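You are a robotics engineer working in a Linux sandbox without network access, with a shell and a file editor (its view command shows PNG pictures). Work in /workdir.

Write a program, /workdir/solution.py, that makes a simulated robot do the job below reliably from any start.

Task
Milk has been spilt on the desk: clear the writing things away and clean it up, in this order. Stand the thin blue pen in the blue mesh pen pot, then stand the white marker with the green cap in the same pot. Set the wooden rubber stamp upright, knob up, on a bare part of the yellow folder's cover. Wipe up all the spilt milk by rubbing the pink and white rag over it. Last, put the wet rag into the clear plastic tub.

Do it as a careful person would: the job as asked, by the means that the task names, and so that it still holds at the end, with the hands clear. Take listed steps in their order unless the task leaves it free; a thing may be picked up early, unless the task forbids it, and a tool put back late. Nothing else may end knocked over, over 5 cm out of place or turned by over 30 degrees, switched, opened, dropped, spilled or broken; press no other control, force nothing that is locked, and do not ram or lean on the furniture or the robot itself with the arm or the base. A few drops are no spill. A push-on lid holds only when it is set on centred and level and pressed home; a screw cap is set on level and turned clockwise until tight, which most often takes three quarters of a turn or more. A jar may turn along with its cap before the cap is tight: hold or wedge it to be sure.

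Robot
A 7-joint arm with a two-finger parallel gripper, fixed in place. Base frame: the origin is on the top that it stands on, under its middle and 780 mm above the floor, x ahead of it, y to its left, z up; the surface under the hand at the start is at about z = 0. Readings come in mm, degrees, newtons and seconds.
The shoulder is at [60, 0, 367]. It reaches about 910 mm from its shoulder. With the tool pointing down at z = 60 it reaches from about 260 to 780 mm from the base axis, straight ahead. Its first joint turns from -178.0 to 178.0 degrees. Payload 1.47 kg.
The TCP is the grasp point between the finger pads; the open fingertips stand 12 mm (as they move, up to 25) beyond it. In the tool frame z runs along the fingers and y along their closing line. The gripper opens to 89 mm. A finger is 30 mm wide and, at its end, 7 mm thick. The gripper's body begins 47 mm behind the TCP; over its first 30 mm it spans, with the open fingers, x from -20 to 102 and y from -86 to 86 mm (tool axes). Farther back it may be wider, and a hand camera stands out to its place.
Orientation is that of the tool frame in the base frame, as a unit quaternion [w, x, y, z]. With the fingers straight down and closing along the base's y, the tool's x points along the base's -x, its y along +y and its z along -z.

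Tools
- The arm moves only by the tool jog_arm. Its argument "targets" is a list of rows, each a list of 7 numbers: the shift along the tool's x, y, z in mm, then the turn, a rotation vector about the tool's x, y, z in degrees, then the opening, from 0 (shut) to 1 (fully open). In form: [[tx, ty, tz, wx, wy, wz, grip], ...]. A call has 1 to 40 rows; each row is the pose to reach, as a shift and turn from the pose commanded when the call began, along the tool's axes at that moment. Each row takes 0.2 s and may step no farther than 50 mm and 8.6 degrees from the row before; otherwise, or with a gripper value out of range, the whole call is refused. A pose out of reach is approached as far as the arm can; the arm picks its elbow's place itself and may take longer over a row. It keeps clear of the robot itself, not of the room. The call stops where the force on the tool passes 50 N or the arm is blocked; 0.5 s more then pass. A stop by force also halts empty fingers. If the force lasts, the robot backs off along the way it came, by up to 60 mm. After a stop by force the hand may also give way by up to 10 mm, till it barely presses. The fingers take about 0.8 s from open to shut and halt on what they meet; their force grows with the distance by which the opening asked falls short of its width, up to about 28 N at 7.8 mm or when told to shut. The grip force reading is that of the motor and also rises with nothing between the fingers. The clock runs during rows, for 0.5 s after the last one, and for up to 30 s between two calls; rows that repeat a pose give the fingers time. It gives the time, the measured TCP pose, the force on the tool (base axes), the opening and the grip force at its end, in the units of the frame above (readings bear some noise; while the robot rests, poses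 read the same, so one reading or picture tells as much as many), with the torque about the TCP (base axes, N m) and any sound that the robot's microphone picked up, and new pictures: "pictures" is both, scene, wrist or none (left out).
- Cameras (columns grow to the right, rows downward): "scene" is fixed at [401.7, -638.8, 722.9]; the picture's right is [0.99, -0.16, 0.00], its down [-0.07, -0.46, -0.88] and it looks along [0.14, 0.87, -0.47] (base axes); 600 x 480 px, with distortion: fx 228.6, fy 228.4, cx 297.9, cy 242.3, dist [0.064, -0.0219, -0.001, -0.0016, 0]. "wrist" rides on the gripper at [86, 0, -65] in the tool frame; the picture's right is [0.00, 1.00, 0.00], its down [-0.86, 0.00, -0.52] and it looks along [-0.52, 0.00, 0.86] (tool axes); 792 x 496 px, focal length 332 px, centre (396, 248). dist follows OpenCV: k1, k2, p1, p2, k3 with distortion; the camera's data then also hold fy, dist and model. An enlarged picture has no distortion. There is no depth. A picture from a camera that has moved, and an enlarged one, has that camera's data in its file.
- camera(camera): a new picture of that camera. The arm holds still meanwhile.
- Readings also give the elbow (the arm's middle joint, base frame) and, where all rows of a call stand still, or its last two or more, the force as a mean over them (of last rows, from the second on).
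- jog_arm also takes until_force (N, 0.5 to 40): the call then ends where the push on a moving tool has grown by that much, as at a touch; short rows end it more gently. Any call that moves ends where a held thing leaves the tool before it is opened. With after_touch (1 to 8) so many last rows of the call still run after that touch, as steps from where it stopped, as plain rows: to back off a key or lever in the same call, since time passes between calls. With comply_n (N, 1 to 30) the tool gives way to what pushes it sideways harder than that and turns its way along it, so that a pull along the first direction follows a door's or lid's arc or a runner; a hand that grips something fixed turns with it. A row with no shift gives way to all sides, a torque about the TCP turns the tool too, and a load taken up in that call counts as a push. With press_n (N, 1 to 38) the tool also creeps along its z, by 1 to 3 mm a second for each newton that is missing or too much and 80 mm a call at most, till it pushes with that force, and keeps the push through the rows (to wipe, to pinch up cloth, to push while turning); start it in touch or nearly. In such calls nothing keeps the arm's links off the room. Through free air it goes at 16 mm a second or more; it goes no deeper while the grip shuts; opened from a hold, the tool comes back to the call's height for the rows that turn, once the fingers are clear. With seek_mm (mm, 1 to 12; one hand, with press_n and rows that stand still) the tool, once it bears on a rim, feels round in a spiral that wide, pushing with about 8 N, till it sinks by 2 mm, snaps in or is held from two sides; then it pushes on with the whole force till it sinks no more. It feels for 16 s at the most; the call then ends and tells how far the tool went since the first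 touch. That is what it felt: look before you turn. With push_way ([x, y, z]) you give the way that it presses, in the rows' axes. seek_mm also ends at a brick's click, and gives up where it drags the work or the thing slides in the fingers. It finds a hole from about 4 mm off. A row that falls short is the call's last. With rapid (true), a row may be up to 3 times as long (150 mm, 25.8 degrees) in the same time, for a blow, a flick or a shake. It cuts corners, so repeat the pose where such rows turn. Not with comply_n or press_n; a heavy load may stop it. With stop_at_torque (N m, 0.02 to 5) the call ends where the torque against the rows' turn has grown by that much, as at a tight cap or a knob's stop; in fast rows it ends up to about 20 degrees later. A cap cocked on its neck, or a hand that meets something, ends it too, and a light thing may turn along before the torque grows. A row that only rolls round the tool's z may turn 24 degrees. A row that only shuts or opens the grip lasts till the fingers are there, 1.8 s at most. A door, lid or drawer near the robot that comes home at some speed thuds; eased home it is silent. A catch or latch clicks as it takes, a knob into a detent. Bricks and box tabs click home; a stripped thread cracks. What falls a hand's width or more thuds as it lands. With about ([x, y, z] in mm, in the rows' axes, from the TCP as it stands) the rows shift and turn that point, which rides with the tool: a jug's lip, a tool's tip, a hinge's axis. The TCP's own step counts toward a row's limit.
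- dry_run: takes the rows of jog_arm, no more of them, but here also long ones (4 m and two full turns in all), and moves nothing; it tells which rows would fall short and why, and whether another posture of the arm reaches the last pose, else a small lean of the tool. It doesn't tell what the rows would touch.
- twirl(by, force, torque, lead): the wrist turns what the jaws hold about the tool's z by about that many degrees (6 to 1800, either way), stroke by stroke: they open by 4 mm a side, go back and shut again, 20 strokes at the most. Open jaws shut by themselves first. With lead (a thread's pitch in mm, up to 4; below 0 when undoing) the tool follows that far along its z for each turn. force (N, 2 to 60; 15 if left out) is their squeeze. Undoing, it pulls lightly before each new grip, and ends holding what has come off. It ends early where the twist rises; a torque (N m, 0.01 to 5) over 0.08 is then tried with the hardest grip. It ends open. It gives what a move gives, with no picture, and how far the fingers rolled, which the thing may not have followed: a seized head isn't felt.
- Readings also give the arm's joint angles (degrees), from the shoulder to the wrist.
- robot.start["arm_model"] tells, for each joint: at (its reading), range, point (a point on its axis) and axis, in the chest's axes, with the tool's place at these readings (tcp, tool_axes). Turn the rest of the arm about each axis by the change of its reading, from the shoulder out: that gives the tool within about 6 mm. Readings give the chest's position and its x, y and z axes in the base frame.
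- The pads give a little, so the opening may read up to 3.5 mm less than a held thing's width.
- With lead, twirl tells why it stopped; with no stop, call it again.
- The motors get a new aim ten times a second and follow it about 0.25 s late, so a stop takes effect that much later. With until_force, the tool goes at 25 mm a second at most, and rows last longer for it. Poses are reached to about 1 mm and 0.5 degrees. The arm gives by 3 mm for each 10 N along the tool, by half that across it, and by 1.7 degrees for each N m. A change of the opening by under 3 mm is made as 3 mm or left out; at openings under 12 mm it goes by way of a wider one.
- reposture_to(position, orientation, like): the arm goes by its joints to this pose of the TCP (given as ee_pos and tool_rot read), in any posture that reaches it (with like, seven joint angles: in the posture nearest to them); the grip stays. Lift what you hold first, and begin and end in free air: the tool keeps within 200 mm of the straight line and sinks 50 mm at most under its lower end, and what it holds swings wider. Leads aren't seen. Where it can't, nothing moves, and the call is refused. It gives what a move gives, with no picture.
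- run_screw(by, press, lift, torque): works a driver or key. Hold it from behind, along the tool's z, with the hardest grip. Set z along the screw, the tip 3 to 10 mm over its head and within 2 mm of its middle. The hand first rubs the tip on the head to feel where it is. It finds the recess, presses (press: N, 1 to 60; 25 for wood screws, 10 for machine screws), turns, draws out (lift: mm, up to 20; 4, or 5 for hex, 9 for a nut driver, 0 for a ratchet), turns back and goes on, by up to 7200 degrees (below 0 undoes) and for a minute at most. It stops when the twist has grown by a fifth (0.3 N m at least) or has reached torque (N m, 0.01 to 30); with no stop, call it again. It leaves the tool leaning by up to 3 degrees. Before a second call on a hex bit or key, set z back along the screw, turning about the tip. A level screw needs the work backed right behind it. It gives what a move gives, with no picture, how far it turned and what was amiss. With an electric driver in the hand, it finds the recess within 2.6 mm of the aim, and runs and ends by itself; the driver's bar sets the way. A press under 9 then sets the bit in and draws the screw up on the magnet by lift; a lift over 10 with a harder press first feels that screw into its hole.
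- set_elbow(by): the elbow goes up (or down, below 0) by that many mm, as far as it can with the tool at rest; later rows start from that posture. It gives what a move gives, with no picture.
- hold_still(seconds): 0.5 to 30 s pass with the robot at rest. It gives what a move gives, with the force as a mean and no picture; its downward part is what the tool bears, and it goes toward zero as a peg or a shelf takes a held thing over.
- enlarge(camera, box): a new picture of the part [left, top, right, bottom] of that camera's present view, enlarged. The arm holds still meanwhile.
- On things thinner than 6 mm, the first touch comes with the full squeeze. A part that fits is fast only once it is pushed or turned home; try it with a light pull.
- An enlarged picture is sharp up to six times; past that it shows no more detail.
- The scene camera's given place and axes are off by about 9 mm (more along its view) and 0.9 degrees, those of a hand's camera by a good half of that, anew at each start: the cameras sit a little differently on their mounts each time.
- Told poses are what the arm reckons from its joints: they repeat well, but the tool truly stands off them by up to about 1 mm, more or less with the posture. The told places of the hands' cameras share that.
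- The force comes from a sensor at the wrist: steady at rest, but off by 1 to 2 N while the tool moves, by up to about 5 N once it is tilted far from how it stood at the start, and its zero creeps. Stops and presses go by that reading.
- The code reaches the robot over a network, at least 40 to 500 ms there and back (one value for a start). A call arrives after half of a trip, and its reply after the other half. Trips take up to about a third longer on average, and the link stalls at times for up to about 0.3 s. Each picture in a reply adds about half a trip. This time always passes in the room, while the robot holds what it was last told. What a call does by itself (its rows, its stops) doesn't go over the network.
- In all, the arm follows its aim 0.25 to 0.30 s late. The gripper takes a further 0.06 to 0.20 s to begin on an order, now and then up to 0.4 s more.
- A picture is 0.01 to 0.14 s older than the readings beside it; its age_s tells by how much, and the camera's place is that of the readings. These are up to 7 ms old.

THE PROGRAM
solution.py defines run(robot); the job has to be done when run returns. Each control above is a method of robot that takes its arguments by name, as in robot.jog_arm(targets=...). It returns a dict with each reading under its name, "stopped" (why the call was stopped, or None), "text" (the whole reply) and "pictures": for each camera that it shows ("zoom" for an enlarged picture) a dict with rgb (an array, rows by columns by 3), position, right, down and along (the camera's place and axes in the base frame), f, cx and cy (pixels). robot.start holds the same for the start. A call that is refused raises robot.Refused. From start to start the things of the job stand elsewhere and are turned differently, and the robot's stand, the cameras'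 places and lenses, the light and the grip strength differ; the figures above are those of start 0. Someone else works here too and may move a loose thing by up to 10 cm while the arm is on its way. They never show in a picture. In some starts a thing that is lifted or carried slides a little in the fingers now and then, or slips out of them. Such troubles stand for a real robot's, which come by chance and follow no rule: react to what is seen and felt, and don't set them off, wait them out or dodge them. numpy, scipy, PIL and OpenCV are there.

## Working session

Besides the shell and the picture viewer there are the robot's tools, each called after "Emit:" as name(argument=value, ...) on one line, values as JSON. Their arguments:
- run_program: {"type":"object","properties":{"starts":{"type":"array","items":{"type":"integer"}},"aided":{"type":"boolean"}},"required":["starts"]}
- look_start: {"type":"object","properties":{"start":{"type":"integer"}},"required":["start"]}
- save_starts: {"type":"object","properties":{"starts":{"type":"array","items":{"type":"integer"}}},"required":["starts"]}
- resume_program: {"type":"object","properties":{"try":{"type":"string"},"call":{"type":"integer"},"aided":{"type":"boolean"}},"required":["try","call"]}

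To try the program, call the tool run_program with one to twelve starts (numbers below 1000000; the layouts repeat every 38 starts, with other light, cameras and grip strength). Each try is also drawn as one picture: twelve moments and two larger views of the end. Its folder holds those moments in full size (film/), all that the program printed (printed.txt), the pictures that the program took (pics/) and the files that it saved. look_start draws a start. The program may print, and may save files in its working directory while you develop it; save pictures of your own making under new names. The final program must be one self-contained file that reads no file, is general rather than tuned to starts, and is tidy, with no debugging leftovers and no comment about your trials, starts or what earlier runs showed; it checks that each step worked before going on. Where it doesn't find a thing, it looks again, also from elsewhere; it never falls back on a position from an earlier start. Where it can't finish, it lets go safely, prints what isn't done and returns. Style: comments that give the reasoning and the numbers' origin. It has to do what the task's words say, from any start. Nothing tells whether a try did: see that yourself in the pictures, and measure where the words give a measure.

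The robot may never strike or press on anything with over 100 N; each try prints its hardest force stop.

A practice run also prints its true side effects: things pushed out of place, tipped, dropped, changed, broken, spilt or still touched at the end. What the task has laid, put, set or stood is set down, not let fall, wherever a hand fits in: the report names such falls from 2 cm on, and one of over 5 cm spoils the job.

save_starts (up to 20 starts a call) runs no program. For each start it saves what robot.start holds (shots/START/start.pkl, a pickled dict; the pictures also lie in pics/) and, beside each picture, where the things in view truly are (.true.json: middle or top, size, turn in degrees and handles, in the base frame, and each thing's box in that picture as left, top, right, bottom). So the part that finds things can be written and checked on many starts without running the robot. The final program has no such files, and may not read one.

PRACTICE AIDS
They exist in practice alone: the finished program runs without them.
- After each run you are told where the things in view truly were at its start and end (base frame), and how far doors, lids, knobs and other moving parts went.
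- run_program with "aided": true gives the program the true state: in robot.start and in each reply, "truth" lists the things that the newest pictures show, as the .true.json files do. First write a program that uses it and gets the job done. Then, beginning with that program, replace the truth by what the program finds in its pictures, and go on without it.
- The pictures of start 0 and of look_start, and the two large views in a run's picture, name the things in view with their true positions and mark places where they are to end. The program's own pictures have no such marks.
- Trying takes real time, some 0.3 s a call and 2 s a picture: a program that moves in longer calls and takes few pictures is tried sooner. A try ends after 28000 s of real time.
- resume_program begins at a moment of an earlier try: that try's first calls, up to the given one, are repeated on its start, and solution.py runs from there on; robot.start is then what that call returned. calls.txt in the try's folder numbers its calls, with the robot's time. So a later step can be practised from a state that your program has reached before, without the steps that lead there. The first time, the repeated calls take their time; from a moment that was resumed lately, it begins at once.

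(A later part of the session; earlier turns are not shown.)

```bash
cd /workdir && cat src/p1*
```

```text
"""Clears the writing things off a desk, wipes up spilt milk and puts the rag away.

Everything is found with the wrist camera, which is first calibrated on the pattern
of the desk cloth. Each grip and each put-down is picked from many candidate poses by
reach and by clearance, and each step is checked by eye or by touch before the next.
Units: mm, degrees and newtons, in the robot's base frame; the desk top is z = 0.
"""
import copy
import functools
import itertools
import math
from collections import namedtuple

import cv2
import numpy as np
from scipy import ndimage, optimize
from scipy.spatial.transform import Rotation


class Trouble(Exception):
    """An attempt went wrong in a way that a fresh look may mend."""


# ----------------------------------------------------------------------------------
# Vectors and solids. Functions take single values or arrays of them alike.
# ----------------------------------------------------------------------------------

UP = np.array([0.0, 0.0, 1.0])
Pose = namedtuple("Pose", "pos rot")


def length(v):
    return np.linalg.norm(v, axis=-1)


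def unit(v):
    v = np.asarray(v, float)
    return v / np.maximum(length(v), 1e-9)[..., None]


def dot(a, b):
    return (a * b).sum(-1, keepdims=True)


def level(v):
    """The horizontal part of a vector."""
    return np.asarray(v, float) * [1, 1, 0]


def at_height(point, z):
    return np.array([point[0], point[1], z], float)


def heading(degrees):
    a = np.radians(degrees)
    return np.stack([np.cos(a), np.sin(a), np.zeros_like(a)], -1)


def bearing(v):
    return np.degrees(np.arctan2(v[..., 1], v[..., 0]))


def turn(axis, degrees):
    """Matrices that turn about the axis by the angle."""
    vectors = unit(axis) * np.radians(degrees)[..., None]
    matrices = Rotation.from_rotvec(vectors.reshape(-1, 3)).as_matrix()
    return matrices.reshape(vectors.shape[:-1] + (3, 3))


def angle_about(a, b, axis):
    return np.degrees(np.arctan2(dot(np.cross(a, b), axis), dot(a, b)))[..., 0]


def angle_between(a, b):
    return np.degrees(np.arccos(np.clip(dot(unit(a), unit(b))[..., 0], -1, 1)))


def frame(z, y):
    """Axes (as columns) with this z and with y as near to the given one as can be."""
    z = unit(z)
    y = unit(y - dot(y, z) * z)
    return np.stack([np.cross(y, z), y, np.broadcast_to(z, y.shape)], -1)


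def apply(rot, v):
    return np.einsum("...ij,...j->...i", rot, v)


def combinations(*choices):
    """One flat array for each list of choices, together running through all mixes."""
    return [g.ravel() for g in np.meshgrid(*map(np.atleast_1d, choices), indexing="ij")]


def pick(poses, index):
    return Pose(poses.pos[index], poses.rot[index])


def shifted(pose, by):
    return Pose(pose.pos + by, pose.rot)


def compose(a, b):
    return Pose(a.pos + apply(a.rot, b.pos), a.rot @ b.rot)


def invert(pose):
    back = np.swapaxes(pose.rot, -1, -2)
    return Pose(-apply(back, pose.pos), back)


def between(a, b, shares):
    """Poses on the straight way from a to b, turning about one axis."""
    spin = Rotation.from_matrix(a.rot.T @ b.rot).as_rotvec()
    return Pose(a.pos + np.outer(shares, b.pos - a.pos),
                a.rot @ Rotation.from_rotvec(np.outer(shares, spin)).as_matrix())


def outside(excess):
    """Signed distance to a solid, from the distances beyond its pairs of faces."""
    return length(np.maximum(excess, 0)) + np.minimum(excess.max(-1), 0)


def block(centre, axes, half):
    return lambda p: outside(np.abs((p - centre) @ axes) - half)


def drum(centre, radius, top):
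    return lambda p: outside(np.stack([length(p[..., :2] - centre[:2]) - radius,
                                       p[..., 2] - top], -1))


def wall(outline, top):
    """A thin upright wall along the line where the function `outline` is zero."""
    return lambda p: outside(np.stack([np.abs(outline(p)) - 2, p[..., 2] - top], -1))


def rod(a, b, radius):
    def distance(p):
        share = np.clip(dot(p - a, b - a) / dot(b - a, b - a), 0, 1)
        return length(p - a - share * (b - a)) - radius
    return distance


# ----------------------------------------------------------------------------------
# The arm. Lengths are those of robot.start["arm_model"] turned back to its rest posture.
# ----------------------------------------------------------------------------------

SHOULDER = np.array([60.0, 0.0, 367.0])
UPPER_ARM = np.array([52.5, 0.0, 293.0])     # shoulder to elbow
FOREARM = np.array([77.5, 0.0, -342.5])      # elbow to wrist
WRIST_ASIDE, WRIST_BACK = 76.0, 247.0        # the wrist, seen from the TCP
JOINT_LOW = np.array([-175, -116, -175, -3, -175, -95, -175.0])
JOINT_HIGH = np.array([175, 118, 175, 181, 175, 178, 175.0])
FULL_OPENING = 88.8


def forward(joints):
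    """Tool poses and spheres round the arm's links, for rows of joint angles."""
    q = np.moveaxis(np.asarray(joints, float), -1, 0)
    sideways = np.array([0.0, 1.0, 0.0])
    upper = turn(UP, q[0]) @ turn(sideways, q[1]) @ turn(UP, q[2])
    fore = upper @ turn(sideways, q[3] - 180)
    hand = fore @ turn(-UP, q[4]) @ turn(sideways, q[5])
    elbow = SHOULDER + upper @ UPPER_ARM
    wrist = elbow + fore @ FOREARM
    tool = Pose(wrist + hand @ np.array([WRIST_ASIDE, 0, -WRIST_BACK]),
                hand @ turn(-UP, q[6]) * [1, -1, -1])
    # The wrist's motor stands out along the sixth axis; both sides are kept clear.
    motor, back = 55 * hand[..., 1], fore[..., 2]
    links = [wrist + motor, wrist - motor, wrist + 80 * back + motor, wrist + 80 * back - motor,
             wrist + 170 * back, wrist + 260 * back, elbow]
    return tool, np.stack(links, -2)


LINK_RADII = np.array([48, 48, 48, 48, 55, 65, 90.0])


def inverse(poses, side, swivel):
    """Joint angles for tool poses, with a flag for those that are truly reached.

    side is the sign of the sixth joint; swivel swings the elbow away from straight up.
    The wrist's place and the forearm's direction depend on each other, so both are iterated.
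    """
    upper, fore = length(UPPER_ARM), length(FOREARM)
    upper_bend = math.atan2(UPPER_ARM[0], UPPER_ARM[2])
    fore_bend = math.atan2(FOREARM[0], -FOREARM[2])
    fingers = poses.rot[..., 2]
    behind = poses.pos - WRIST_BACK * fingers - SHOULDER
    swivel, side = np.radians(swivel)[..., None], np.asarray(side)[..., None]
    aside = side * unit(behind - dot(behind, fingers) * fingers)
    for _ in range(16):
        span = behind - WRIST_ASIDE * aside
        reach = length(span)[..., None]
        out = span / reach
        up = unit(UP - out[..., 2:] * out)
        up = up * np.cos(swivel) + np.cross(out, up) * np.sin(swivel)
        at_wrist = fore_bend + np.arccos(np.clip(
            (fore ** 2 + reach ** 2 - upper ** 2) / (2 * fore * reach), -1, 1))
        fifth = np.cos(at_wrist) * out - np.sin(at_wrist) * up
        change = side * unit(fifth - dot(fifth, fingers) * fingers) - aside
        aside = unit(aside + 0.7 * change)
    at_shoulder = upper_bend + np.arccos(np.clip(
        (upper ** 2 + reach ** 2 - fore ** 2) / (2 * upper * reach), -1, 1))
    third = np.cos(at_shoulder) * out + np.sin(at_shoulder) * up
    fourth, sixth = np.cross(up, out), np.cross(aside, fingers)
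    second = unit(np.cross(UP, third))
    second = second * np.sign(dot(second, fourth))
    joints = np.stack([bearing(second) - 90, angle_about(UP, third, second),
                       angle_about(second, fourth, third),
                       np.degrees(at_shoulder + at_wrist)[..., 0],
                       angle_about(fourth, sixth, fifth), angle_about(fifth, fingers, sixth),
                       angle_about(aside, poses.rot[..., 0], fingers)], -1)
    joints[..., 0] = (joints[..., 0] + 180) % 360 - 180
    # The stretched arm spans 649 mm; 3 mm are kept so that the elbow never locks.
    reached = (length(change) < 0.02) & (reach[..., 0] < upper + fore - 3)
    reached &= ((joints > JOINT_LOW + 4) & (joints < JOINT_HIGH - 4)).all(-1)
    return joints, reached


def tracked(joints, poses):
    """The postures in which the robot goes on from these joint angles through the poses.

    It makes each step by turning its joints as little as it can. The poses' first axis
    counts the steps; along a second one lie several ways that are followed side by side.
    """
    nudges, postures = np.vstack([np.zeros(7), 0.01 * np.eye(7)]), []
    for pos, rot in zip(*poses):
        for _ in range(2):
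            tools = forward(joints[..., None, :] + nudges)[0]
            turning = np.degrees(np.cross(tools.rot, rot[..., None, :, :], axis=-2).sum(-1) / 2)
            # A degree counts as 5 mm.
            miss = np.concatenate([pos[..., None, :] - tools.pos, 5 * turning], -1)
            slopes = (miss[..., :1, :] - miss[..., 1:, :]) / 0.01
            damped = slopes.mT @ slopes + 0.05 * np.eye(6)
            step = slopes @ np.linalg.solve(damped, miss[..., 0, :, None])
            joints = joints + np.clip(step[..., 0], -15, 15)
        postures.append(joints)
    return np.array(postures)


def strain(joints):
    """How awkward a posture is: a joint near its end, a straight wrist or elbow, leaning back."""
    room = np.minimum(joints - JOINT_LOW, JOINT_HIGH - joints)
    return ((np.maximum(25 - room, 0) / 15) ** 2).sum(-1) \
        + (np.maximum(25 - np.abs(joints[..., 5]), 0) / 12) ** 2 \
        + (np.maximum(50 - joints[..., 3], 0) / 12) ** 2 \
        + (np.maximum(-40 - joints[..., 1], 0) / 10) ** 2 \
        + (joints[..., 4] / 130) ** 4 + (joints[..., 0] / 110) ** 4


# ----------------------------------------------------------------------------------
# The hand, in tool axes. The stated sizes are filled out from pictures of it.
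# ----------------------------------------------------------------------------------

FINGER_WIDTH, FINGER_THICKNESS = 30.0, 7.0
CAMERA_PLACE = np.array([86.0, 0.0, -65.0])
# Things are looked at 8 degrees above the picture's middle, where no finger hides them.
CAMERA_AIM = unit([-math.sin(math.radians(23)), 0.0, math.cos(math.radians(23))])


def fingertip(opening):
    """How far the tips stand beyond the TCP: they ride on 55 mm links (12 open, 25 shut)."""
    return math.sqrt(55 ** 2 - (opening / 2 - 9) ** 2) - 29.9


def tip_corners(opening):
    x, y = FINGER_WIDTH / 2, opening / 2 + FINGER_THICKNESS
    return np.stack(combinations([-x, x], [-y, y], fingertip(opening)), -1)


def tip_drop(rot, opening):
    """How far the lowest corner of a fingertip lies below the TCP."""
    return -(rot[..., 2, :] @ tip_corners(opening).T).min(-1)


def finger_spheres(opening):
    """Rows of x, y, z and radius that cover both fingers and their links."""
    y, z = opening / 2, fingertip(opening)
    link = math.asin((y - 9) / 55) + math.radians(21)
    one = [(x, y + 3.5, z - back, 4) for x in (-11, 0, 11) for back in (4, 13)]
    one += [(x, y + 8, z - back, 8) for x in (-8, 8) for back in (27, 37, 47)]
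    one += [(0, y + 18, z - 50, 9), (0, y + 26, z - 61, 10),
            (0, 35 + 48 * math.sin(link), -91 + 48 * math.cos(link), 10)]
    one = np.array(one, float)
    return np.vstack([one, one * [1, -1, 1, 1]])


BODY_SPHERES = np.array(
    [(x, y, -56, 9) for x in (-11, 11) for y in (-40, -14, 14, 40)]
    + [(0, y, -80, 25) for y in (-26, 0, 26)] + [(0, y, -113, 37) for y in (-15, 15)]
    + [(-39, y, z, 14) for y in (-7, 7) for z in (-80, -102)]    # box on the back
    + [(0, -45, -140, 11)]                                   # cable socket
    + [(0, 0, z, 46) for z in (-155, -195, -235, -265)]      # flange and last link
    + [(94, 0, -78, 23), (65, 0, -100, 10)], float)          # camera and its stalk


def finger_outlines(tool, opening):
    """For each finger, the corners of a hull round it, in the base frame."""
    y, z = opening / 2, fingertip(opening)
    corners = np.array([(x, y + out, z - back) for x in (-16.5, 16.5) for out, back in
                        ((-1.5, -1.5), (9, -1.5), (-1.5, 60), (19, 40))]
                       + [(0, y + 36, z - 60), (0, y - 5, z - 75)])
    return [tool.pos + corners * [1, side, 1] @ tool.rot.T for side in (1, -1)]


def carried(pose, spheres):
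    """Spheres that are given in the axes of a pose, in the base frame."""
    return np.column_stack([pose.pos + spheres[:, :3] @ pose.rot.T, spheres[:, 3]])


def outline_round(spheres):
    """The corners of a hull round the spheres."""
    spheres, ways = np.array(spheres)[:, None], unit(np.stack(combinations(*[[-1, 0, 1]] * 3), -1))
    return (spheres[..., :3] + spheres[..., 3:] * ways).reshape(-1, 3)


def arm_outlines(tool, joints):
    """Hulls round the hand's body, its camera, and each link down to the stand."""
    body = carried(tool, BODY_SPHERES)
    links = np.column_stack([forward([joints])[1][0], LINK_RADII])
    shoulder, foot = [*SHOULDER, 85], [*at_height(SHOULDER, 100), 64]
    return [outline_round(part) for part in (body[:-2], body[-2:], [body[-3], *links[:2]], links,
                                             [links[-1], shoulder], [shoulder, foot])]


def gap(solids, centres, radii):
    """The least distance from each set of spheres to the solids."""
    return np.min([(solid(centres) - radii).min(-1) for solid in solids], 0)


def gap_at(solids, poses, spheres):
    """The same for spheres that ride with each of the poses."""
    centres = poses.pos[..., None, :] + spheres[:, :3] @ np.swapaxes(poses.rot, -1, -2)
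    return gap(solids, centres, spheres[:, 3])


def desk(p):
    return p[..., 2]


def hand_gap(solids, poses, opening):
    """Clearance of the hand; only the fingers may come down to the desk."""
    return np.minimum(gap_at(solids, poses, finger_spheres(opening)),
                      gap_at(solids + [desk], poses, BODY_SPHERES))


def link_gap(solids, postures, poses, elbow=27):
    """Clearance of the links in postures that are meant for the poses; -1 where they fall short.

    The fourth joint has to read more than `elbow`; at 23 degrees the arm is fully stretched.
    """
    tools, links = forward(postures)
    reached = (length(tools.pos - poses.pos) < 2) & (postures[..., 3] > elbow) \
        & ((postures > JOINT_LOW) & (postures < JOINT_HIGH)).all(-1)
    return np.where(reached, gap(solids + [desk], links, LINK_RADII), -1)


def tightness(clearance, wanted=14.0, least=0.0):
    """The cost of a clearance: none from the wanted one on, endless below the least."""
    return np.where(clearance < least, np.inf,
                    8 * (np.maximum(wanted - clearance, 0) / wanted) ** 2)


def best_postures(stations, solids, near, swing, forfeit):
    """For each candidate, the easiest posture that passes through all its stations.

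    stations is a list of pose arrays of one length. Returns the cost and the joint angles
    at the first station; a joint that must turn by `swing` from the angles `near` costs 1.
    A later station may be left out at the cost `forfeit`.
    """
    side, swivel = (c[:, None] for c in combinations([1, -1], [0.0, -25, 25, -50, 50]))
    cost, first = (swivel / 40) ** 2, None
    for poses in stations:
        joints, reached = inverse(poses, side, swivel)
        links = forward(joints[reached])[1] if reached.any() else np.zeros((0, 7, 3))
        extra = np.full(reached.shape, np.inf)
        extra[reached] = strain(joints[reached]) \
            + tightness(gap(solids + [desk], links, LINK_RADII), 30)
        if first is None:
            first = joints
        else:      # the wrist must not have to pass a joint's end between two stations
            extra[np.abs(joints - first)[..., 4:].max(-1) > 110] = np.inf
            extra = np.minimum(extra, forfeit)
        cost = cost + extra / len(stations)
    cost = cost + (np.abs(first - near).max(-1) / swing) ** 2
    best, each = cost.argmin(0), np.arange(cost.shape[1])
    return cost[best, each], first[best, each]


Option = namedtuple("Option", "cost index joints")


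def rank(cost, stations, solids, near, swing=170, forfeit=np.inf, shortlist=250):
    """The candidates that the arm can do, cheapest first, taken in batches by their own cost."""
    order = np.argsort(cost, kind="stable")
    order = order[np.isfinite(cost[order])]
    options = []
    for begin in range(0, len(order), shortlist):
        batch = order[begin:begin + shortlist]
        if options and cost[batch[0]] > options[0].cost - 0.5:
            break
        extras, postures = best_postures([pick(poses, batch) for poses in stations],
                                         solids, near, swing, forfeit)
        options += [Option(cost[index] + extra, index, joints)
                    for index, extra, joints in zip(batch, extras, postures) if extra < np.inf]
        options.sort(key=lambda option: option.cost)
    return options
```

```bash
cd /workdir && cat src/p2* src/p9*
```

```text
# ----------------------------------------------------------------------------------
# Moving the arm
# ----------------------------------------------------------------------------------

# The robot's own stand, measured in wrist pictures: a raised plate on a round foot,
# the arm's column, and a pole behind it.
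STAND = [block(np.array([0.0, 53.0, 82.0]), np.eye(3), np.array([135.0, 176.0, 16.0])),
         drum(np.zeros(3), 115, 70), drum(SHOULDER, 64, 112), drum(SHOULDER, 55, 300),
         drum(np.array([-104.0, 179.0]), 35, 1200)]
NO_LOAD = np.zeros((0, 4))
GIVE = 0.3      # mm for each newton, as stated for the arm


class Arm:
    """The robot's tools, spoken to in base-frame poses and in millimetres of opening."""

    def __init__(self, robot):
        self.robot = robot
        self.reply = robot.start
        self.opening = FULL_OPENING      # as last asked
        self.load = NO_LOAD              # spheres round the held thing, in tool axes
        self.limp = False                # whether they hang straight down instead
        self.idle_force = 0.0            # what the sensor last read upward in free air

    @property
    def pose(self):
        w, x, y, z = self.reply["tool_rot"]
        return Pose(np.array(self.reply["ee_pos"], float),
                    Rotation.from_quat([x, y, z, w]).as_matrix())

    @property
    def joints(self):
        return np.array(self.reply["joint angles"], float)

    @property
    def width(self):
        return self.reply["gripper_width"]

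    def waypoints(self, path, step, step_angle=7.0):
        """Poses along straight lines from here through the path, at most a step apart."""
        legs = []
        for a, b in zip([self.pose, *path], path):
            angle = math.degrees(Rotation.from_matrix(a.rot.T @ b.rot).magnitude())
            count = max(1, math.ceil(max(length(b.pos - a.pos) / step, angle / step_angle)))
            legs.append(between(a, b, np.arange(1, count + 1) / count))
        return Pose(*map(np.concatenate, zip(*legs)))

    def rows(self, origin, poses):
        local = compose(invert(origin), poses)
        return np.column_stack([local.pos, Rotation.from_matrix(local.rot).as_rotvec(degrees=True),
                                np.full(len(local.pos), self.opening / FULL_OPENING)]).tolist()

    def follow(self, *path, speed=170, **options):
        """Moves through the poses; tells whether nothing stopped it. A row lasts 0.2 s."""
        origin, poses = self.pose, self.waypoints(path, 0.2 * speed)
        for begin in range(0, len(poses.pos), 40):
            part = pick(poses, slice(begin, begin + 40))
            self.reply = self.robot.jog_arm(targets=self.rows(origin, part), **options)
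            if self.reply["stopped"]:
                return False
            origin = pick(part, -1)
        return True

    def go(self, *path, **options):
        """Like follow, where the last pose has to be reached."""
        if not self.follow(*path, **options):
            raise Trouble("the arm was stopped: " + self.reply["stopped"])
        if length(self.pose.pos - path[-1].pos) > 10:
            raise Trouble("the arm fell short of its aim")

    def allows(self, path):
        """Whether the robot itself finds nothing against going through the poses."""
        rows = self.rows(self.pose, self.waypoints(path, 100, 30))
        return "would fall short" not in self.robot.dry_run(targets=rows)

    def way_up(self, rise):
        """Straight up; but beside its stand the robot rises only while it also moves outward."""
        ways = [[shifted(self.pose, aside + z * UP) for z in (min(rise, 50), rise)]
                for aside in np.outer([0, 15, 30], unit(level(self.pose.pos)))]
        return next(filter(self.allows, ways), ways[0])

    def can_follow(self, path, solids, room):
        """Whether the arm gets through the poses, keeping its links so far from everything."""
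        poses = self.waypoints(path, 25)
        clearance = link_gap(solids, tracked(self.joints, poses), poses)
        return clearance.min() >= room and self.allows(path)

    def touch_down(self, pose, beyond):
        """Sinks to the pose, or a little beyond, until the fingers bear on something.

        The last millimetres go at 5 mm/s, since a stop takes effect 0.25 s late. Then the tool
        rises again by as much as it has been bent. Returns how far above the pose it ends.
        """
        self.idle_force = self.rest()[2]
        if self.follow(shifted(pose, 4 * UP), speed=25, until_force=5):
            self.follow(shifted(pose, -beyond * UP), speed=5, until_force=3.5)
        push = self.rest()[2] - self.idle_force
        if push > 2:
            self.follow(shifted(self.pose, GIVE * (push - 0.5) * UP))
        return self.pose.pos[2] - pose.pos[2]

    def set_down(self, pose):
        """Lowers the load until it is borne; tells whether that is within 12 mm of the pose.

        The folders rest on a keyboard, whose keys begin to give at under 1 N. So little shows
        only at rest, where readings scatter by 0.12 N; the last stretch is therefore made in
        half millimetres, each ending in rows that stand still.
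        """
        if not self.follow(shifted(pose, 12 * UP), speed=25, until_force=5):
            return False
        free = [self.rest(1.0)[2]]
        while self.pose.pos[2] > pose.pos[2] - 12 and len(free) < 60:
            step = self.rows(self.pose, pick(shifted(self.pose, -0.5 * UP), None))
            self.reply = self.robot.jog_arm(targets=4 * step)
            force, limit = self.reply["ft_force"][2], np.median(free) + 0.35
            if self.reply["stopped"] or (force > limit and self.rest(1.0)[2] > limit):
                return True
            free.append(force)
        return False

    def wipe(self, poses, solids):
        """Slides the tips through the poses at their present height, pressing down with 6 N."""
        for begin in range(0, len(poses.pos), 18):
            part, here = pick(poses, slice(begin, begin + 18)), self.pose
            heights = here.pos[2] - tip_drop(here.rot, 0.0) + tip_drop(part.rot, 0.0)
            path = [Pose(at_height(pos, z), rot) for pos, rot, z in zip(*part, heights)]
            if not self.can_follow(path, solids, 3):
                raise Trouble("the arm would come too near to something while wiping")
            if not self.follow(*path, speed=125, press_n=max(6 + self.idle_force, 1.0),
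                               push_way=(-UP @ here.rot).tolist()):
                raise Trouble("the arm was stopped: " + self.reply["stopped"])

    def set_jaws(self, opening):
        self.opening = min(opening, FULL_OPENING)
        self.reply = self.robot.jog_arm(targets=[[0] * 6 + [self.opening / FULL_OPENING]])

    def rest(self, seconds=0.5):
        """Waits, and gives the mean force on the tool."""
        self.reply = self.robot.hold_still(seconds=seconds)
        return np.array(self.reply["ft_force"], float)

    def clearance(self, poses, solids):
        """For each pose, the least distance of the hand and its load from solids and desk."""
        solids = solids + [desk]
        clearance = gap_at(solids, poses, np.vstack([finger_spheres(self.width), BODY_SPHERES]))
        if len(self.load):
            riding = Pose(poses.pos, np.eye(3)) if self.limp else poses
            clearance = np.minimum(clearance, gap_at(solids, riding, self.load))
        return clearance

    def way_gap(self, postures, solids):
        """The least clearance of arm, hand and load as the joints go through the postures."""
        poses, links = forward(np.vstack([np.linspace(a, b, 16)
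                                          for a, b in zip(postures, postures[1:])]))
        return min(*self.clearance(poses, solids), *gap(solids + [desk], links, LINK_RADII))

    def travel(self, goal, solids):
        """Goes to a posture by the joints; tells whether there was a way.

        Where need be, the shoulder lifts the hand over things, or the upper arm leans forward,
        away from the pole, while the elbow lifts the hand.
        """
        start, ways = self.joints, [[self.joints, goal]]
        for size, (shoulder, elbow) in itertools.product((8, 16, 26, 38), ((-1, 0), (1, -1.3))):
            detour = size * np.array([0, shoulder, 0, elbow, 0, 0, 0])
            ways += [[start, start + share * (goal - start) + detour, goal]
                     for share in (0.5, 0.25, 0.75)]
            ways += [[start, start + detour, goal + detour, goal]]
        enough = min(30, self.way_gap([start, start], solids), self.way_gap([goal, goal], solids))
        best, best_gap = None, min(enough, 4) - 2
        for way in ways:
            clearance = self.way_gap(way, solids)
            if clearance > best_gap + (0 if best is None else 4):
                best, best_gap = way, clearance
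            if best_gap > enough - 4:
                break
        return best is not None and all(self.take_posture(joints, solids) for joints in best[1:])

    def take_posture(self, joints, solids):
        """Turns all joints evenly. If the robot refuses, its tool is led along the same curve."""
        path = list(map(Pose, *forward(np.linspace(self.joints, joints, 13)[1:])[0]))
        x, y, z, w = Rotation.from_matrix(path[-1].rot).as_quat().tolist()
        try:
            self.reply = self.robot.reposture_to(position=path[-1].pos.tolist(),
                                                 orientation=[w, x, y, z], like=joints.tolist())
        except self.robot.Refused:
            if not self.can_follow(path, solids, 10):
                return False
            self.follow(*path)
        if self.reply["stopped"]:
            raise Trouble("the arm was stopped: " + self.reply["stopped"])
        return True

    def come_over(self, plan, rise, height, solids):
        """Goes straight over a plan's pose: up at `height` if it can, else at least by `rise`."""
        above = between(shifted(plan.pose, rise * UP),
                        Pose(at_height(plan.pose.pos, height), plan.pose.rot), np.linspace(0, 1, 6))
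        postures = tracked(plan.joints, above)
        room = np.minimum(link_gap(solids, postures, above), self.clearance(above, solids))
        free = postures[np.minimum.accumulate(room) > 0]
        if len(free) and self.travel(free[-1], solids) and self.can_follow([plan.pose], solids, 0):
            return True
        return self.travel(plan.joints, solids)

    def carry(self, plan, rise, solids):
        """Takes the load to `rise` over a plan's pose on straight lines, which stay over the desk.

        It goes no higher than it must to pass everything by 18 mm. Where the arm can't follow
        such lines and then come down, it goes by the joints. Tells whether there was a way.
        """
        start, goal = self.pose, shifted(plan.pose, rise * UP)
        enough = min(18, self.clearance(start, solids), self.clearance(goal, solids)) - 2
        for height in max(start.pos[2], goal.pos[2]) + np.arange(0, 160, 25):
            path = [Pose(at_height(end.pos, height), end.rot) for end in (start, goal)] + [goal]
            if self.clearance(self.waypoints(path, 12), solids).min() >= enough:
                if not self.can_follow(path + [plan.pose], solids, 15):
                    break
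                self.go(*path)
                return True
        return self.travel(plan.joints, solids) and self.can_follow([plan.pose], solids, 0)

    # Mending what went wrong

    def recover(self):
        """Gets the hand up and clear, with whatever it truly holds, ready for a fresh survey."""
        arm = self.arm
        self.stale = True
        for _ in range(2):      # the load may also slip out on the way up
            if self.held is not None and not self.still_holds():
                self.let_go(max(arm.width + 15, 25))
            # From 290 mm on, even a pen that hangs by its end clears what stands in the pot.
            rise = (220 if self.held is None else 290) - arm.pose.pos[2]
            if rise > 5:
                arm.follow(*arm.way_up(rise), speed=90)
        if self.held is None:
            arm.set_jaws(FULL_OPENING)

    def persist(self, step, attempts=8):
        """Tries a step until it has been seen to work; tells whether it did.

        A picture that shows too little can upset the arithmetic; that calls for a new look too.
        """
        for _ in range(attempts):
            try:
                if self.stale:
                    self.eyes.survey(self.held)
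                    self.stale = False
                step()
                return True
            except (Trouble, self.robot.Refused, ValueError, LookupError, cv2.error) as trouble:
                print(f"Trying again: {trouble}")
                self.recover()
        return False

    def set_aside(self):
        """Empties the hand onto the free desk."""
        if self.held is RAG:
            self.lay_rag(rag_aside)
        elif self.held is not None:
            self.put(aside)

    def give_up(self):
        """Leaves the hand empty and clear. A wet rag is best left in the tub."""
        if self.held is RAG and self.rubs:
            self.persist(self.stow_rag, 2)
        if self.held is not None:
            self.persist(self.set_aside, 3)


def run(robot):
    job = Job(robot)
    steps = [("stand the pen in the pot", job.stand_pen),
             ("stand the marker in the pot", job.stand_marker),
             ("set the stamp on the folder", job.set_stamp),
             ("wipe up the milk", job.wipe_milk),
             ("put the rag into the tub", job.stow_rag)]
    # The second round begins with a fresh survey, and acts only where something no longer holds.
    for _ in range(2):
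        job.stale = True
        for number, (_, step) in enumerate(steps):
            if not job.persist(step):
                job.give_up()
                print("Not done: " + "; ".join(words for words, _ in steps[number:]))
                return
    print("The job is done.")
```

```bash
cd /workdir && cat src/p5* src/p7*
```

```text
# ----------------------------------------------------------------------------------
# What is known of the desk
# ----------------------------------------------------------------------------------

def onto(plane, points):
    """The points, moved up or down into the x-y plane of a pose."""
    return points - UP * dot(points - plane.pos, plane.rot[:, 2]) / plane.rot[2, 2]


def yellow_area(views, plane):
    """The points of the plane that the largest yellow patch covers."""
    chart = Chart(np.array([400.0, 0.0, 0.0]), 900, 4.0)
    points = onto(plane, chart.points)
    yellows = patches(overlay(views, "yellow", points) > 0.5)
    return points[yellows[0]] if yellows else np.zeros((0, 3))


def folder_outline(views, plane):
    """The folder's pose in a plane, from the oblong round its yellow; None unless it all shows."""
    points = yellow_area(views, plane)
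    if len(points) < 500:
        return None
    middle, sides, angle = cv2.minAreaRect(points[:, :2].astype(np.float32))
    if np.any(np.abs(np.sort(sides)[::-1] / 2 - FOLDER.half) > 20):
        return None
    centre, along = onto(plane, at_height(middle, 0)), heading(angle + 90 * (sides[0] < sides[1]))
    return Pose(centre, frame(plane.rot[:, 2], np.cross(UP, along * np.sign(along @ centre))))


def cover_plane(views, folder):
    """The plane in which all views show the yellow's outline at the same place."""
    grid = np.stack(combinations(range(-190, 191, 3), range(-140, 141, 3), 0), -1)
    points = folder.pos + grid @ folder.rot.T
    yellows = [blur(view.colour("yellow"), 1.5) for view in views]
    seen = np.array([view.sample(blur(view.clear, 4), points) > 0.99 for view in views])

    def plane(terms):
        return Pose(at_height(folder.pos, terms[0]), frame([*terms[1:] / 100, 1], folder.rot[:, 1]))

    def discord(terms):
        shown = seen * [v.sample(y, onto(plane(terms), points)) for v, y in zip(views, yellows)]
        return (seen * (shown - shown.sum(0) / np.maximum(seen.sum(0), 1)) ** 2).sum()

    simplex = [folder.pos[2], 0, 0] + np.vstack([np.zeros(3), 8 * np.eye(3)])
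    return plane(optimize.minimize(discord, simplex[0], method="Nelder-Mead", options={
        "initial_simplex": simplex, "xatol": 0.2, "fatol": 1.0}).x)


def colour_cast(views, folder):
    """The (red, yellow) of the white paper on the folder, where it isn't overexposed."""
    grid = np.stack(combinations(*[range(-110, 111, 6)] * 2, 0), -1)
    points, samples = folder.pos + grid @ folder.rot.T, []
    for view in views:
        logs = view.sample(view.logs, points)[view.sample(view.clear, points) > 0.99]
        samples.append(logs[(length(logs[:, :2]) < 0.25) & (logs[:, 2] > 4) & (logs[:, 2] < 5.45)])
    samples = np.vstack(samples)
    return np.median(samples[:, :2], 0) if len(samples) > 30 else np.zeros(2)


class Scene:
    """The latest pose of each rigid thing, and the areas that paper, rag and milk cover."""

    def __init__(self, folder):
        self.poses = {FOLDER: folder}
        self.room = Pose(level(folder.pos), turn(UP, bearing(folder.rot[:, 0])))
        self.chart = Chart(self.in_room(-80, -200), 560, 2.5)
        self.survey, self.lost = [], []      # the latest survey's views, and what they didn't show
        self.earlier = {}                    # the fixed camera's views of each thing where it is
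        self.barred = []                     # tool poses that the hand has failed to get to
        self.bare = self.top = self.rag = self.milk = self.wettable = None
        # Behind the folders stand a computer and a screen, 300 mm high. On the robot's side
        # of them lie plugs and leads up to 62 mm high, on the other side a keyboard.
        self.fixtures = STAND + [
            block(self.in_room(-100, 400), self.room.rot, np.array([700, 305, 330])),
            block(self.in_room(-440, -10), self.room.rot, np.array([255, 150, 62])),
            block(self.in_room(290, 50), self.room.rot, np.array([105, 75, 32]))]
        local = (self.chart.points - self.room.pos) @ self.room.rot
        self.in_range = (np.abs(local[..., :2] - [-100, -210]) < [460, 340]).all(-1) \
            & (gap(self.fixtures, self.chart.points[..., None, :] + 20 * UP, 0) > 0)

    def in_room(self, x, y, z=0.0):
        """A point given from the folder's middle, along its long side and across."""
        return self.room.pos + self.room.rot @ [x, y, z]

    def solids(self, *without):
        return self.fixtures + [thing.solid(pose) for thing, pose in self.poses.items()
                                if thing not in without]

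    def on_cover(self, points):
        return onto(self.poses[FOLDER], points)

    def inside_cover(self, points):
        folder = self.poses[FOLDER]
        local = (self.on_cover(points) - folder.pos) @ folder.rot[:, :2]
        return -outside(np.abs(local) - FOLDER.half)

    def bare_room(self, points):
        """How far the points lie from the paper and from the cover's edge."""
        return lookup(self.bare, self.chart.cell(points))

    def free_spots(self, wet):
        """Places all over the desk, and how far each lies from its edge, the wet and all things."""
        room = self.chart.depth(self.top if wet is None else self.top & ~wet)[::6, ::6]
        spots = self.chart.points[::6, ::6][room > 0]
        return spots, np.minimum(room[room > 0], gap(self.solids(), spots[:, None] + 10 * UP, 0))

    def ground(self, thing):
        """The height of what a thing lies on."""
        spheres = carried(self.poses[thing], thing.spheres)
        return max((spheres[:, 2] - spheres[:, 3]).min(), 0.0)

    def in_pot(self, stick):
        """Whether the stick's foot is on the pot's floor and its head stands out of the mouth."""
        if not isinstance(stick, Stick) or stick not in self.poses or POT not in self.poses:
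            return False
        (foot, head), pot = stick.ends(self.poses[stick]), self.poses[POT].pos
        if foot[2] > 25 or head[2] < POT.height:
            return False
        at_rim = foot + (head - foot) * (POT.height - foot[2]) / (head[2] - foot[2])
        return max(length(level(foot - pot)), length(level(at_rim - pot))) < POT.radius + 4

    def on_bare_cover(self, stamp):
        """Whether the stamp stands upright with all its sole on the yellow."""
        pose, signs = self.poses[stamp], np.stack(combinations([-1, 1], [-1, 1], 0), -1)
        corners = pose.pos + signs * stamp.half @ pose.rot.T
        return pose.rot[2, 2] > 0.95 and (self.bare_room(corners) > 0).all()

    # Finding. One view tells only how a thing has slid about; several tell its height too.

    def prepare(self, thing, views):
        for view in views:
            if thing is STAMP and "raised wood" not in view.maps:
                view.mark_raised_wood(self.survey)

    def best_fit(self, thing, views):
        return max(self.fits(thing, views), key=lambda each: each.score, default=Fit(None, 0.0))

    def search(self, thing, views):
        """Notes the thing's best fit in these views, if it is good enough; tells whether it is."""
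        best = self.best_fit(thing, views)
        if best.score > thing.sure:
            self.note(thing, best.pose)
        return best.score > thing.sure

    def has_moved(self, thing, close, fixed):
        """Whether the hand's views miss a thing, or the fixed camera's show it changed.

        Shadows and glare change up to a quarter of its contrast, a shift by 6 mm over 0.4 of it.
        """
        if thing is FOLDER:
            return self.cover_has_moved(close + fixed)
        if self.in_pot(thing):
            return False
        pose, earlier = pick(self.poses[thing], None), self.earlier.get(thing, [])
        self.prepare(thing, close + fixed + earlier)
        if earlier and any(change_since(thing, pose, view, earlier) > 0.35 for view in fixed):
            return True
        return any(score(thing, pose, [view]) < 0.25 * thing.sure
                   for view in close if share_in_view(thing, pose, view) > 0.8)

    def follow_pot(self, views, fixed):
        """Finds the pot again at a glance; no other thing shows clearly enough for that."""
        self.earlier[POT] = fixed
        return self.search(POT, views)

    def note(self, thing, pose):
        """What stands in the pot moves with it."""
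        if thing is POT:
            for stick in filter(self.in_pot, (PEN, MARKER)):
                self.poses[stick] = shifted(self.poses[stick], pose.pos - self.poses[POT].pos)
        self.poses[thing] = pose

    def seeds(self, thing, views, colour, height, size, count):
        """Likely places of a coloured part. Between surveys, things move by 100 mm at most."""
        allowed = self.chart.grown(self.top, 15) & self.in_range
        if thing in self.poses and views is not self.survey:
            allowed = allowed & (length(level(self.chart.points - self.poses[thing].pos)) < 180)
        values = np.zeros(allowed.shape, np.float32)
        values[allowed] = overlay(views, colour, self.chart.points[allowed] + height * UP)
        return peaks(self.chart, values, size, count) + height * UP

    def fits(self, thing, views):
        """The best fit for each way in which the thing may rest."""
        starts = [pick(self.poses[thing], None)] if thing in self.poses else []
        if thing is POT:
            starts.append(spread(self.seeds(POT, views, "blue", 0, 70, 5), np.eye(3)[None]))
        elif thing is TUB:
            starts.append(spread(self.seeds(TUB, views, "lilac", 0, 110, 4), yaws(15, 180)))
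        elif thing is STAMP:
            starts += self.stamp_starts(views)
        else:
            starts.append(spread(self.seeds(thing, views, thing.colour, thing.radius, 20, 25),
                                 yaws(10) @ turn([0, 1, 0], 90.0), thing.coloured))
        fits = [fit(thing, poses, views, SLIDING) for poses in starts if len(poses.pos)]
        # An unusual way of resting has to earn its place by a clearly better score.
        if thing is STAMP:
            return [Fit(pose, value - 0.1 * (pose.rot[2, 2] < 0.5)) for pose, value in fits]
        if isinstance(thing, Stick) and not any(each.score > 0.7 for each in fits):
            if len(views) > 1:
                fits += [Fit(pose, value - 0.06) for pose, value in self.propped_fits(thing, views)]
            if len(views) > 2 and POT in self.poses:
                fits.append(fit_in_pot(thing, self.poses[POT], views))
        return fits

    def stamp_starts(self, views):
        """Upright or on its side, on the desk or on the cover."""
        self.prepare(STAMP, views)
        folder, starts = self.poses[FOLDER], []
        lying = yaws(15) @ turn([1, 0, 0], 90.0)
        for rots, height in ((yaws(30, 180), STAMP.knob), (lying, STAMP.radius)):
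            knobs = self.seeds(STAMP, views, "raised wood", height, 28, 12)
            starts.append(spread(knobs[self.inside_cover(knobs) < 0], rots, STAMP.knob))
            knobs = self.seeds(STAMP, views, "raised wood", height + folder.pos[2], 28, 12)
            knobs = self.on_cover(knobs[self.inside_cover(knobs) > 0]) + height * UP
            starts.append(spread(knobs, folder.rot @ rots, STAMP.knob))
        return starts

    def propped_fits(self, stick, views):
        """A fit for a stick that lies on top of something, if there is one."""
        points = np.vstack([self.seeds(stick, views, stick.colour, z, 20, 10) for z in (20, 40)])
        pitches = turn([0, 1, 0], np.array([70.0, 90.0, 110.0]))
        starts = spread(points, (yaws(15)[:, None] @ pitches).reshape(-1, 3, 3), stick.coloured)
        fits = [fit(stick, starts, views, FLOATING, 2)] if len(points) else []
        return [each for each in fits if stick.ends(each.pose)[0][2] > -6]

    def map_cover(self, views):
        """Fits the cover's slope, and maps how much bare room there is round each spot of it."""
        found = folder_outline(views, cover_plane(views, self.poses[FOLDER]))
        if found is None:
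            raise Trouble("the yellow folder can't be made out")
        self.poses[FOLDER] = found
        yellow = overlay(views, "yellow", self.on_cover(self.chart.points)) > 0.5
        self.bare = self.chart.depth(self.chart.closed(yellow, 5)).astype(np.float32)

    def cover_has_moved(self, views):
        """Whether the yellow is gone from a fifth of where it lay bare; low views can't tell."""
        views = [view for view in views if view.place[2] > 250]
        points = self.on_cover(self.chart.points[self.bare > 5])
        seen = sum(view.sample(view.clear, points) for view in views) > 0.99
        return np.mean(seen & (overlay(views, "yellow", points) < 0.3)) > 0.2

    def map_top(self, views):
        """The desk's top is where all views show its cloth; the overhang shows in only a few."""
        chart = self.chart
        seen = sum(view.sample(view.clear, chart.points) for view in views) > 1.5
        cloth = (overlay(views, "cloth", chart.points) > 0.85) & seen & self.in_range
        self.top = chart.hull(chart.opened(cloth, 20) | (self.inside_cover(chart.points) > -20))

    def map_milk(self, views):
        """The spill is a smooth white patch with desk cloth all round it."""
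        chart = self.chart
        white = overlay(views, "white", chart.points) > 0.5
        cloth = (overlay(views, "cloth", chart.points) > 0.5) & self.in_range
        smooth = overlay(views, "smooth", chart.points) > 0.5
        # Opening by 14 mm removes the marker's barrel and the flat parts of the rag.
        for core in patches(chart.opened(white & smooth, 14)):
            patch = chart.grown(core, 25) & white
            around = chart.grown(patch, 18) & ~chart.grown(patch, 6)
            if (cloth & (self.inside_cover(chart.points) < 0))[around].mean() > 0.6:
                self.milk = patch
                # Milk may be pushed onto the cloth round it; what is pale there now is no milk.
                self.wettable = chart.grown(patch, 70) & chart.grown(self.top, -5) \
                    & chart.closed(cloth | patch, 12)
                return

    def in_sight(self, eye, points):
        """Whether nothing stands between the points on the desk and the eye."""
        rays = points[:, None] + unit(eye - points)[:, None] * np.arange(0.0, 280, 6)[:, None]
        return gap(self.solids(), rays, 0) > 4

    def milk_seen(self, views):
        """The milk that the views agree on; the wet cloth's glare shows in one view at a time."""
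        points, milk = self.chart.points[self.wettable], np.zeros_like(self.wettable)
        seen = [view.sample(view.clear, points) * self.in_sight(view.place, points)
                for view in views]
        milky = [view.sample(view.colour("milky"), points) for view in views]
        milk[self.wettable] = np.multiply(seen, milky).sum(0) / np.maximum(np.sum(seen, 0), 1) > 0.6
        return self.chart.opened(milk, 2.5)

    def rag_area(self, views, height):
        """The pink and white patch with the most pink, as it shows at a height; or None."""
        chart = self.chart
        points = chart.points + height * UP
        pink = overlay(views, "pink", points) * self.in_range
        white = overlay(views, "ivory", points) * (chart.grown(pink > 0.25, 45) & self.top)
        if self.milk is not None:
            white[chart.grown(self.milk, 4)] = 0
        whole = chart.opened(chart.closed(pink + white > 0.4, 7), 8)
        rag = max(patches(whole), key=lambda patch: pink[patch].sum(), default=whole)
        return rag if chart.area(pink * rag) > 150 else None

    def map_rag(self, views):
        self.rag = self.rag_area(views, 10)      # about the height of its folds

    def rag_has_moved(self, views):
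        """Whether the desk's cloth now shows where the rag lay."""
        return overlay(views, "cloth", self.chart.points[self.rag] + 10 * UP).mean() > 0.4

    def rag_in_tub(self, views):
        """Whether the rag shows in the tub, and neither beside it nor over its rim."""
        beyond = TUB.beyond_rim(self.poses[TUB], self.chart.points) > 6
        areas = [rag for rag in (self.rag_area(views, z) for z in (15, 45)) if rag is not None]
        return bool(areas) and all(self.chart.area(rag & beyond) < 250 for rag in areas)


# ----------------------------------------------------------------------------------
# Looking
# ----------------------------------------------------------------------------------

# Eye, target and the picture's top for a survey, from the robot's base along the folder's
# sides. Together they show each part of the desk from three sides or more.
SURVEY = [((560, 130, 560), (600, 170, 0), 20), ((690, 70, 430), (760, 70, 0), 0),
          ((585, -170, 400), (600, -60, 0), 90), ((540, 60, 400), (510, 10, 0), 0),
          ((480, -130, 400), (330, -35, 0), 0), ((460, 60, 390), (250, -5, 0), 0)]


class Eyes:
    """Takes pictures with both cameras, and keeps the scene up to date by them."""

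    def __init__(self, robot, arm):
        self.robot, self.arm = robot, arm
        self.fixed = robot.camera(camera="scene")["pictures"]["scene"]
        self.errors = dict.fromkeys(("wrist", "scene"), (np.zeros(6), np.zeros(2)))
        self.calibrated = set()
        self.scene = None
        self.misses = 0      # how many surveys in a row have failed to show everything

    def solids(self):
        if self.scene is None:      # until the desk is known, stay above the screen's height
            return STAND + [lambda p: p[..., 2] - 310]
        return self.scene.solids()

    def view(self, picture, camera):
        arm, tool, load = self.arm, self.arm.pose, []
        robot = finger_outlines(tool, arm.width)
        if camera == "scene":
            robot += arm_outlines(tool, arm.joints)
        if arm.limp:      # once it is bunched up, it also stands out along the fingers
            tips = tool.pos + fingertip(0) * tool.rot[:, 2]
            load = [tips + np.vstack([RAG.hull, -RAG.hull @ tool.rot.T])]
        elif len(arm.load):
            load = [outline_round(carried(tool, arm.load) + [0, 0, 0, 3])]
        view = View(picture, robot, load)
        view.correct(*self.errors[camera])
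        return view

    def snap(self):
        return self.view(self.robot.camera(camera="wrist")["pictures"]["wrist"], "wrist")

    def watch(self, point, width):
        """The fixed camera's enlarged view of so many mm round a point, or of the nearest part."""
        whole = View(self.fixed)
        local = (point - whole.place) @ whole.axes
        slope = local[:2] / max(local[2], 150)
        distortion = 1 + self.fixed["dist"][0] * min(slope @ slope, 1)
        middle = whole.middle + whole.focal * slope * distortion
        size = np.array(whole.rgb.shape[1::-1], float)
        half = size / 2 * np.clip(whole.focal * width / max(local[2], 150) / size[0], 1 / 6, 0.9)
        middle = np.clip(middle, half + 1, size - half - 1)
        box = np.round([*(middle - half), *(middle + half)]).astype(int).tolist()
        return self.view(self.robot.enlarge(camera="scene", box=box)["pictures"]["zoom"], "scene")

    def watched(self, point, width=460):
        """A list with that view, provided that the fixed camera has been set right."""
        return [self.watch(point, width)] if "scene" in self.calibrated else []

    def blocking(self, plan, rise):
        """How far (0 to 1) the arm hides what is under the hand from the fixed camera."""
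        sight = [rod(np.array(self.fixed["position"]), plan.pose.pos * [1, 1, 0.4], 0)]
        tool, links = forward([plan.joints])
        return np.mean([ramp(min(gap(sight, links - drop, LINK_RADII),
                                 gap_at(sight, shifted(tool, -drop), BODY_SPHERES)), 35, -15)
                        for drop in (0, rise * UP)])

    def in_plain_view(self, options, rise):
        """The best of the plans, counting it against them if they block the fixed camera."""
        return min(options[:300], key=lambda plan: plan.cost + 4 * self.blocking(plan, rise))

    def look(self, poses, cost):
        """A list with the view from the best of these poses; empty if none can be reached."""
        arm, solids = self.arm, self.solids()
        cost = cost + tightness(arm.clearance(poses, solids), 40, 15)
        for option in rank(cost, [poses], solids, arm.joints)[:3]:
            if arm.travel(option.joints, solids):
                return [self.snap()]
        return []

    def look_from(self, eye, target, top):
        """Looks from about there; the eye may give way outward or upward, the picture may turn."""
        out, up, roll = combinations([0, 50], [0, 50], [0, -15, 15, -30, 30, -60, 60])
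        eyes = eye + np.outer(out, unit(level(eye))) + np.outer(up, UP)
        return self.look(viewpoints(eyes, target, heading(top + roll)),
                         (out + up) / 30 + (roll / 17) ** 2)

    def look_at(self, target, count=3, distance=290):
        """Steep, close views of a point, from places at least 120 mm apart."""
        azimuth, tilt, top = combinations(np.arange(0.0, 360, 30), [10.0, 22.0, 34.0],
                                          np.arange(0.0, 360, 30))
        eyes = target - distance * leaning(azimuth, tilt)
        poses, cost, views = viewpoints(eyes, target, heading(top)), ((tilt - 20) / 16) ** 2, []
        for _ in range(count):
            views += self.look(poses, cost)
            for view in views[-1:]:
                cost = np.where(length(eyes - view.place) < 120, np.inf, cost)
        return views

    def look_for_milk(self):
        """Where milk shows in views from three sides.

        The hand points beside and below the spill, so that neither fingers nor rag hide it.
        """
        scene, views = self.scene, []
        points = scene.chart.points[scene.chart.grown(scene.milk, 25)][::25]
        target = points.mean(0)
        azimuth, tilt, past = combinations(np.arange(0.0, 360, 15), [34.0, 42.0], [60, -60])
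        eyes = target - 410 * leaning(azimuth, tilt)
        poses = viewpoints(eyes, eyes + leaning(azimuth + past, tilt - 15), heading(azimuth + past))
        hidden = ~np.array([scene.in_sight(eye, points) for eye in eyes])
        cost = 15 * hidden.mean(1)
        for _ in range(2):
            views += self.look(poses, cost)
            for view in views[-1:]:
                cost = cost + 30 * (hidden & ~scene.in_sight(view.place, points)).mean(1)
                cost[length(eyes - view.place) < 130] = np.inf
        return scene.milk_seen(views + self.watched(target, 400))

    def find_folder(self):
        """Looks ahead, then to either side, from high up, until the whole folder has been seen."""
        here, plane = self.arm.pose, Pose(25 * UP, np.eye(3))      # the cover's mean height
        self.arm.go(Pose(at_height(here.pos, max(here.pos[2], 450)), here.rot))
        for azimuth in (0.0, 50.0, -50.0):
            out = heading(azimuth)
            views = self.look_from(480 * out + 620 * UP, 540 * out, azimuth)
            yellow = yellow_area(views, plane) if views else []
            if len(yellow) > 200 and folder_outline(views, plane) is None:
                toward = bearing(yellow.mean(0))
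                views += self.look_from(470 * heading(toward - 15) + 600 * UP,
                                        600 * heading(toward), toward)
            folder = folder_outline(views, plane) if views else None
            if folder is not None:
                return folder
        raise Trouble("the yellow folder is nowhere to be seen")

    def survey(self, held):
        """Looks the whole desk over and finds everything on it anew.

        After each survey that has missed something, all the viewpoints shift another way.
        """
        self.scene = scene = self.scene or Scene(self.find_folder())
        axes, views, fixed = scene.room.rot, [], []
        shift = 60 * heading(110.0 * self.misses) * (self.misses > 0)
        self.misses += 1      # until the end shows otherwise
        for number, (eye, target, top) in enumerate(SURVEY):
            views += self.look_from(axes @ (eye + shift), axes @ target, bearing(axes[:, 0]) + top)
            if number % 2:
                fixed.append(self.watch(axes @ [540, 20, 0], 800))
        if len(views) < 3:
            raise Trouble("the desk can't be looked over")
        self.calibrate(views, fixed, Chart(axes @ [520, 0, 0], 480, 1.5))
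        scene.survey = views
        stamped = STAMP in scene.poses and scene.inside_cover(scene.poses[STAMP].pos) > 0
        if not stamped or scene.cover_has_moved(views):      # the stamp would hide part of it
            scene.map_cover(views)
        if scene.milk is None:
            scene.map_top(views)
            scene.map_milk(views)
        if held is not RAG:
            scene.map_rag(views)
        scene.lost = [thing for thing in RIGID if thing is not held and not self.locate(thing)]
        scene.earlier = {thing: fixed for thing in RIGID if thing is not held}
        if not scene.lost and scene.milk is not None and scene.rag is not None:
            self.misses = 0

    def calibrate(self, views, fixed, chart):
        """The wrist camera is set right by its own views, the fixed one by the wrist camera's."""
        if "wrist" not in self.calibrated:
            mount, agreeing = calibrate(views, itertools.combinations(views, 2), chart, [5, 0.5])
            cast = colour_cast(views, self.scene.poses[FOLDER])
            self.set_right("wrist", views, mount, cast, agreeing)
        if "scene" not in self.calibrated:
            pairs = list(itertools.product(fixed, views))
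            for _ in range(2):      # it starts far off, and finds more matches the second time
                mount, agreeing = calibrate(fixed, pairs, chart, [10, 0.9])
            spots = chart.points[::8, ::8].reshape(-1, 3)
            cloth = spots[overlay(views, "cloth", spots) > 0.9]
            self.set_right("scene", fixed, mount, cast_between(fixed, views, cloth), agreeing)

    def set_right(self, camera, views, mount, cast, agreeing):
        self.errors[camera] = mount, cast
        for view in views:
            view.correct(mount, cast)
        if agreeing > 100:      # good views give several hundred
            self.calibrated.add(camera)

    def locate(self, thing):
        """Seeks a thing in the survey, and from close by if its fit is weak; tells if it is found.

        One that isn't found may only be hidden, so its earlier place is still kept clear.
        """
        scene = self.scene
        earlier = scene.poses.get(thing)
        if scene.in_pot(thing):      # it stays there unless it shows elsewhere; another may hide it
            if scene.search(thing, scene.survey) and scene.in_pot(thing):
                scene.note(thing, earlier)      # from so far off, its lean is easily misjudged
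            return True
        for _ in range(2):
            best = scene.best_fit(thing, scene.survey)
            if best.pose is None:
                break
            scene.note(thing, best.pose)
            if best.score > thing.sure + 0.1:
                return True
            closer = self.look_at(at_height(best.pose.pos, 30))
            scene.survey += closer
            if closer and scene.search(thing, closer):
                return True
            if earlier is None:
                del scene.poses[thing]
            else:
                scene.note(thing, earlier)
        return False
```

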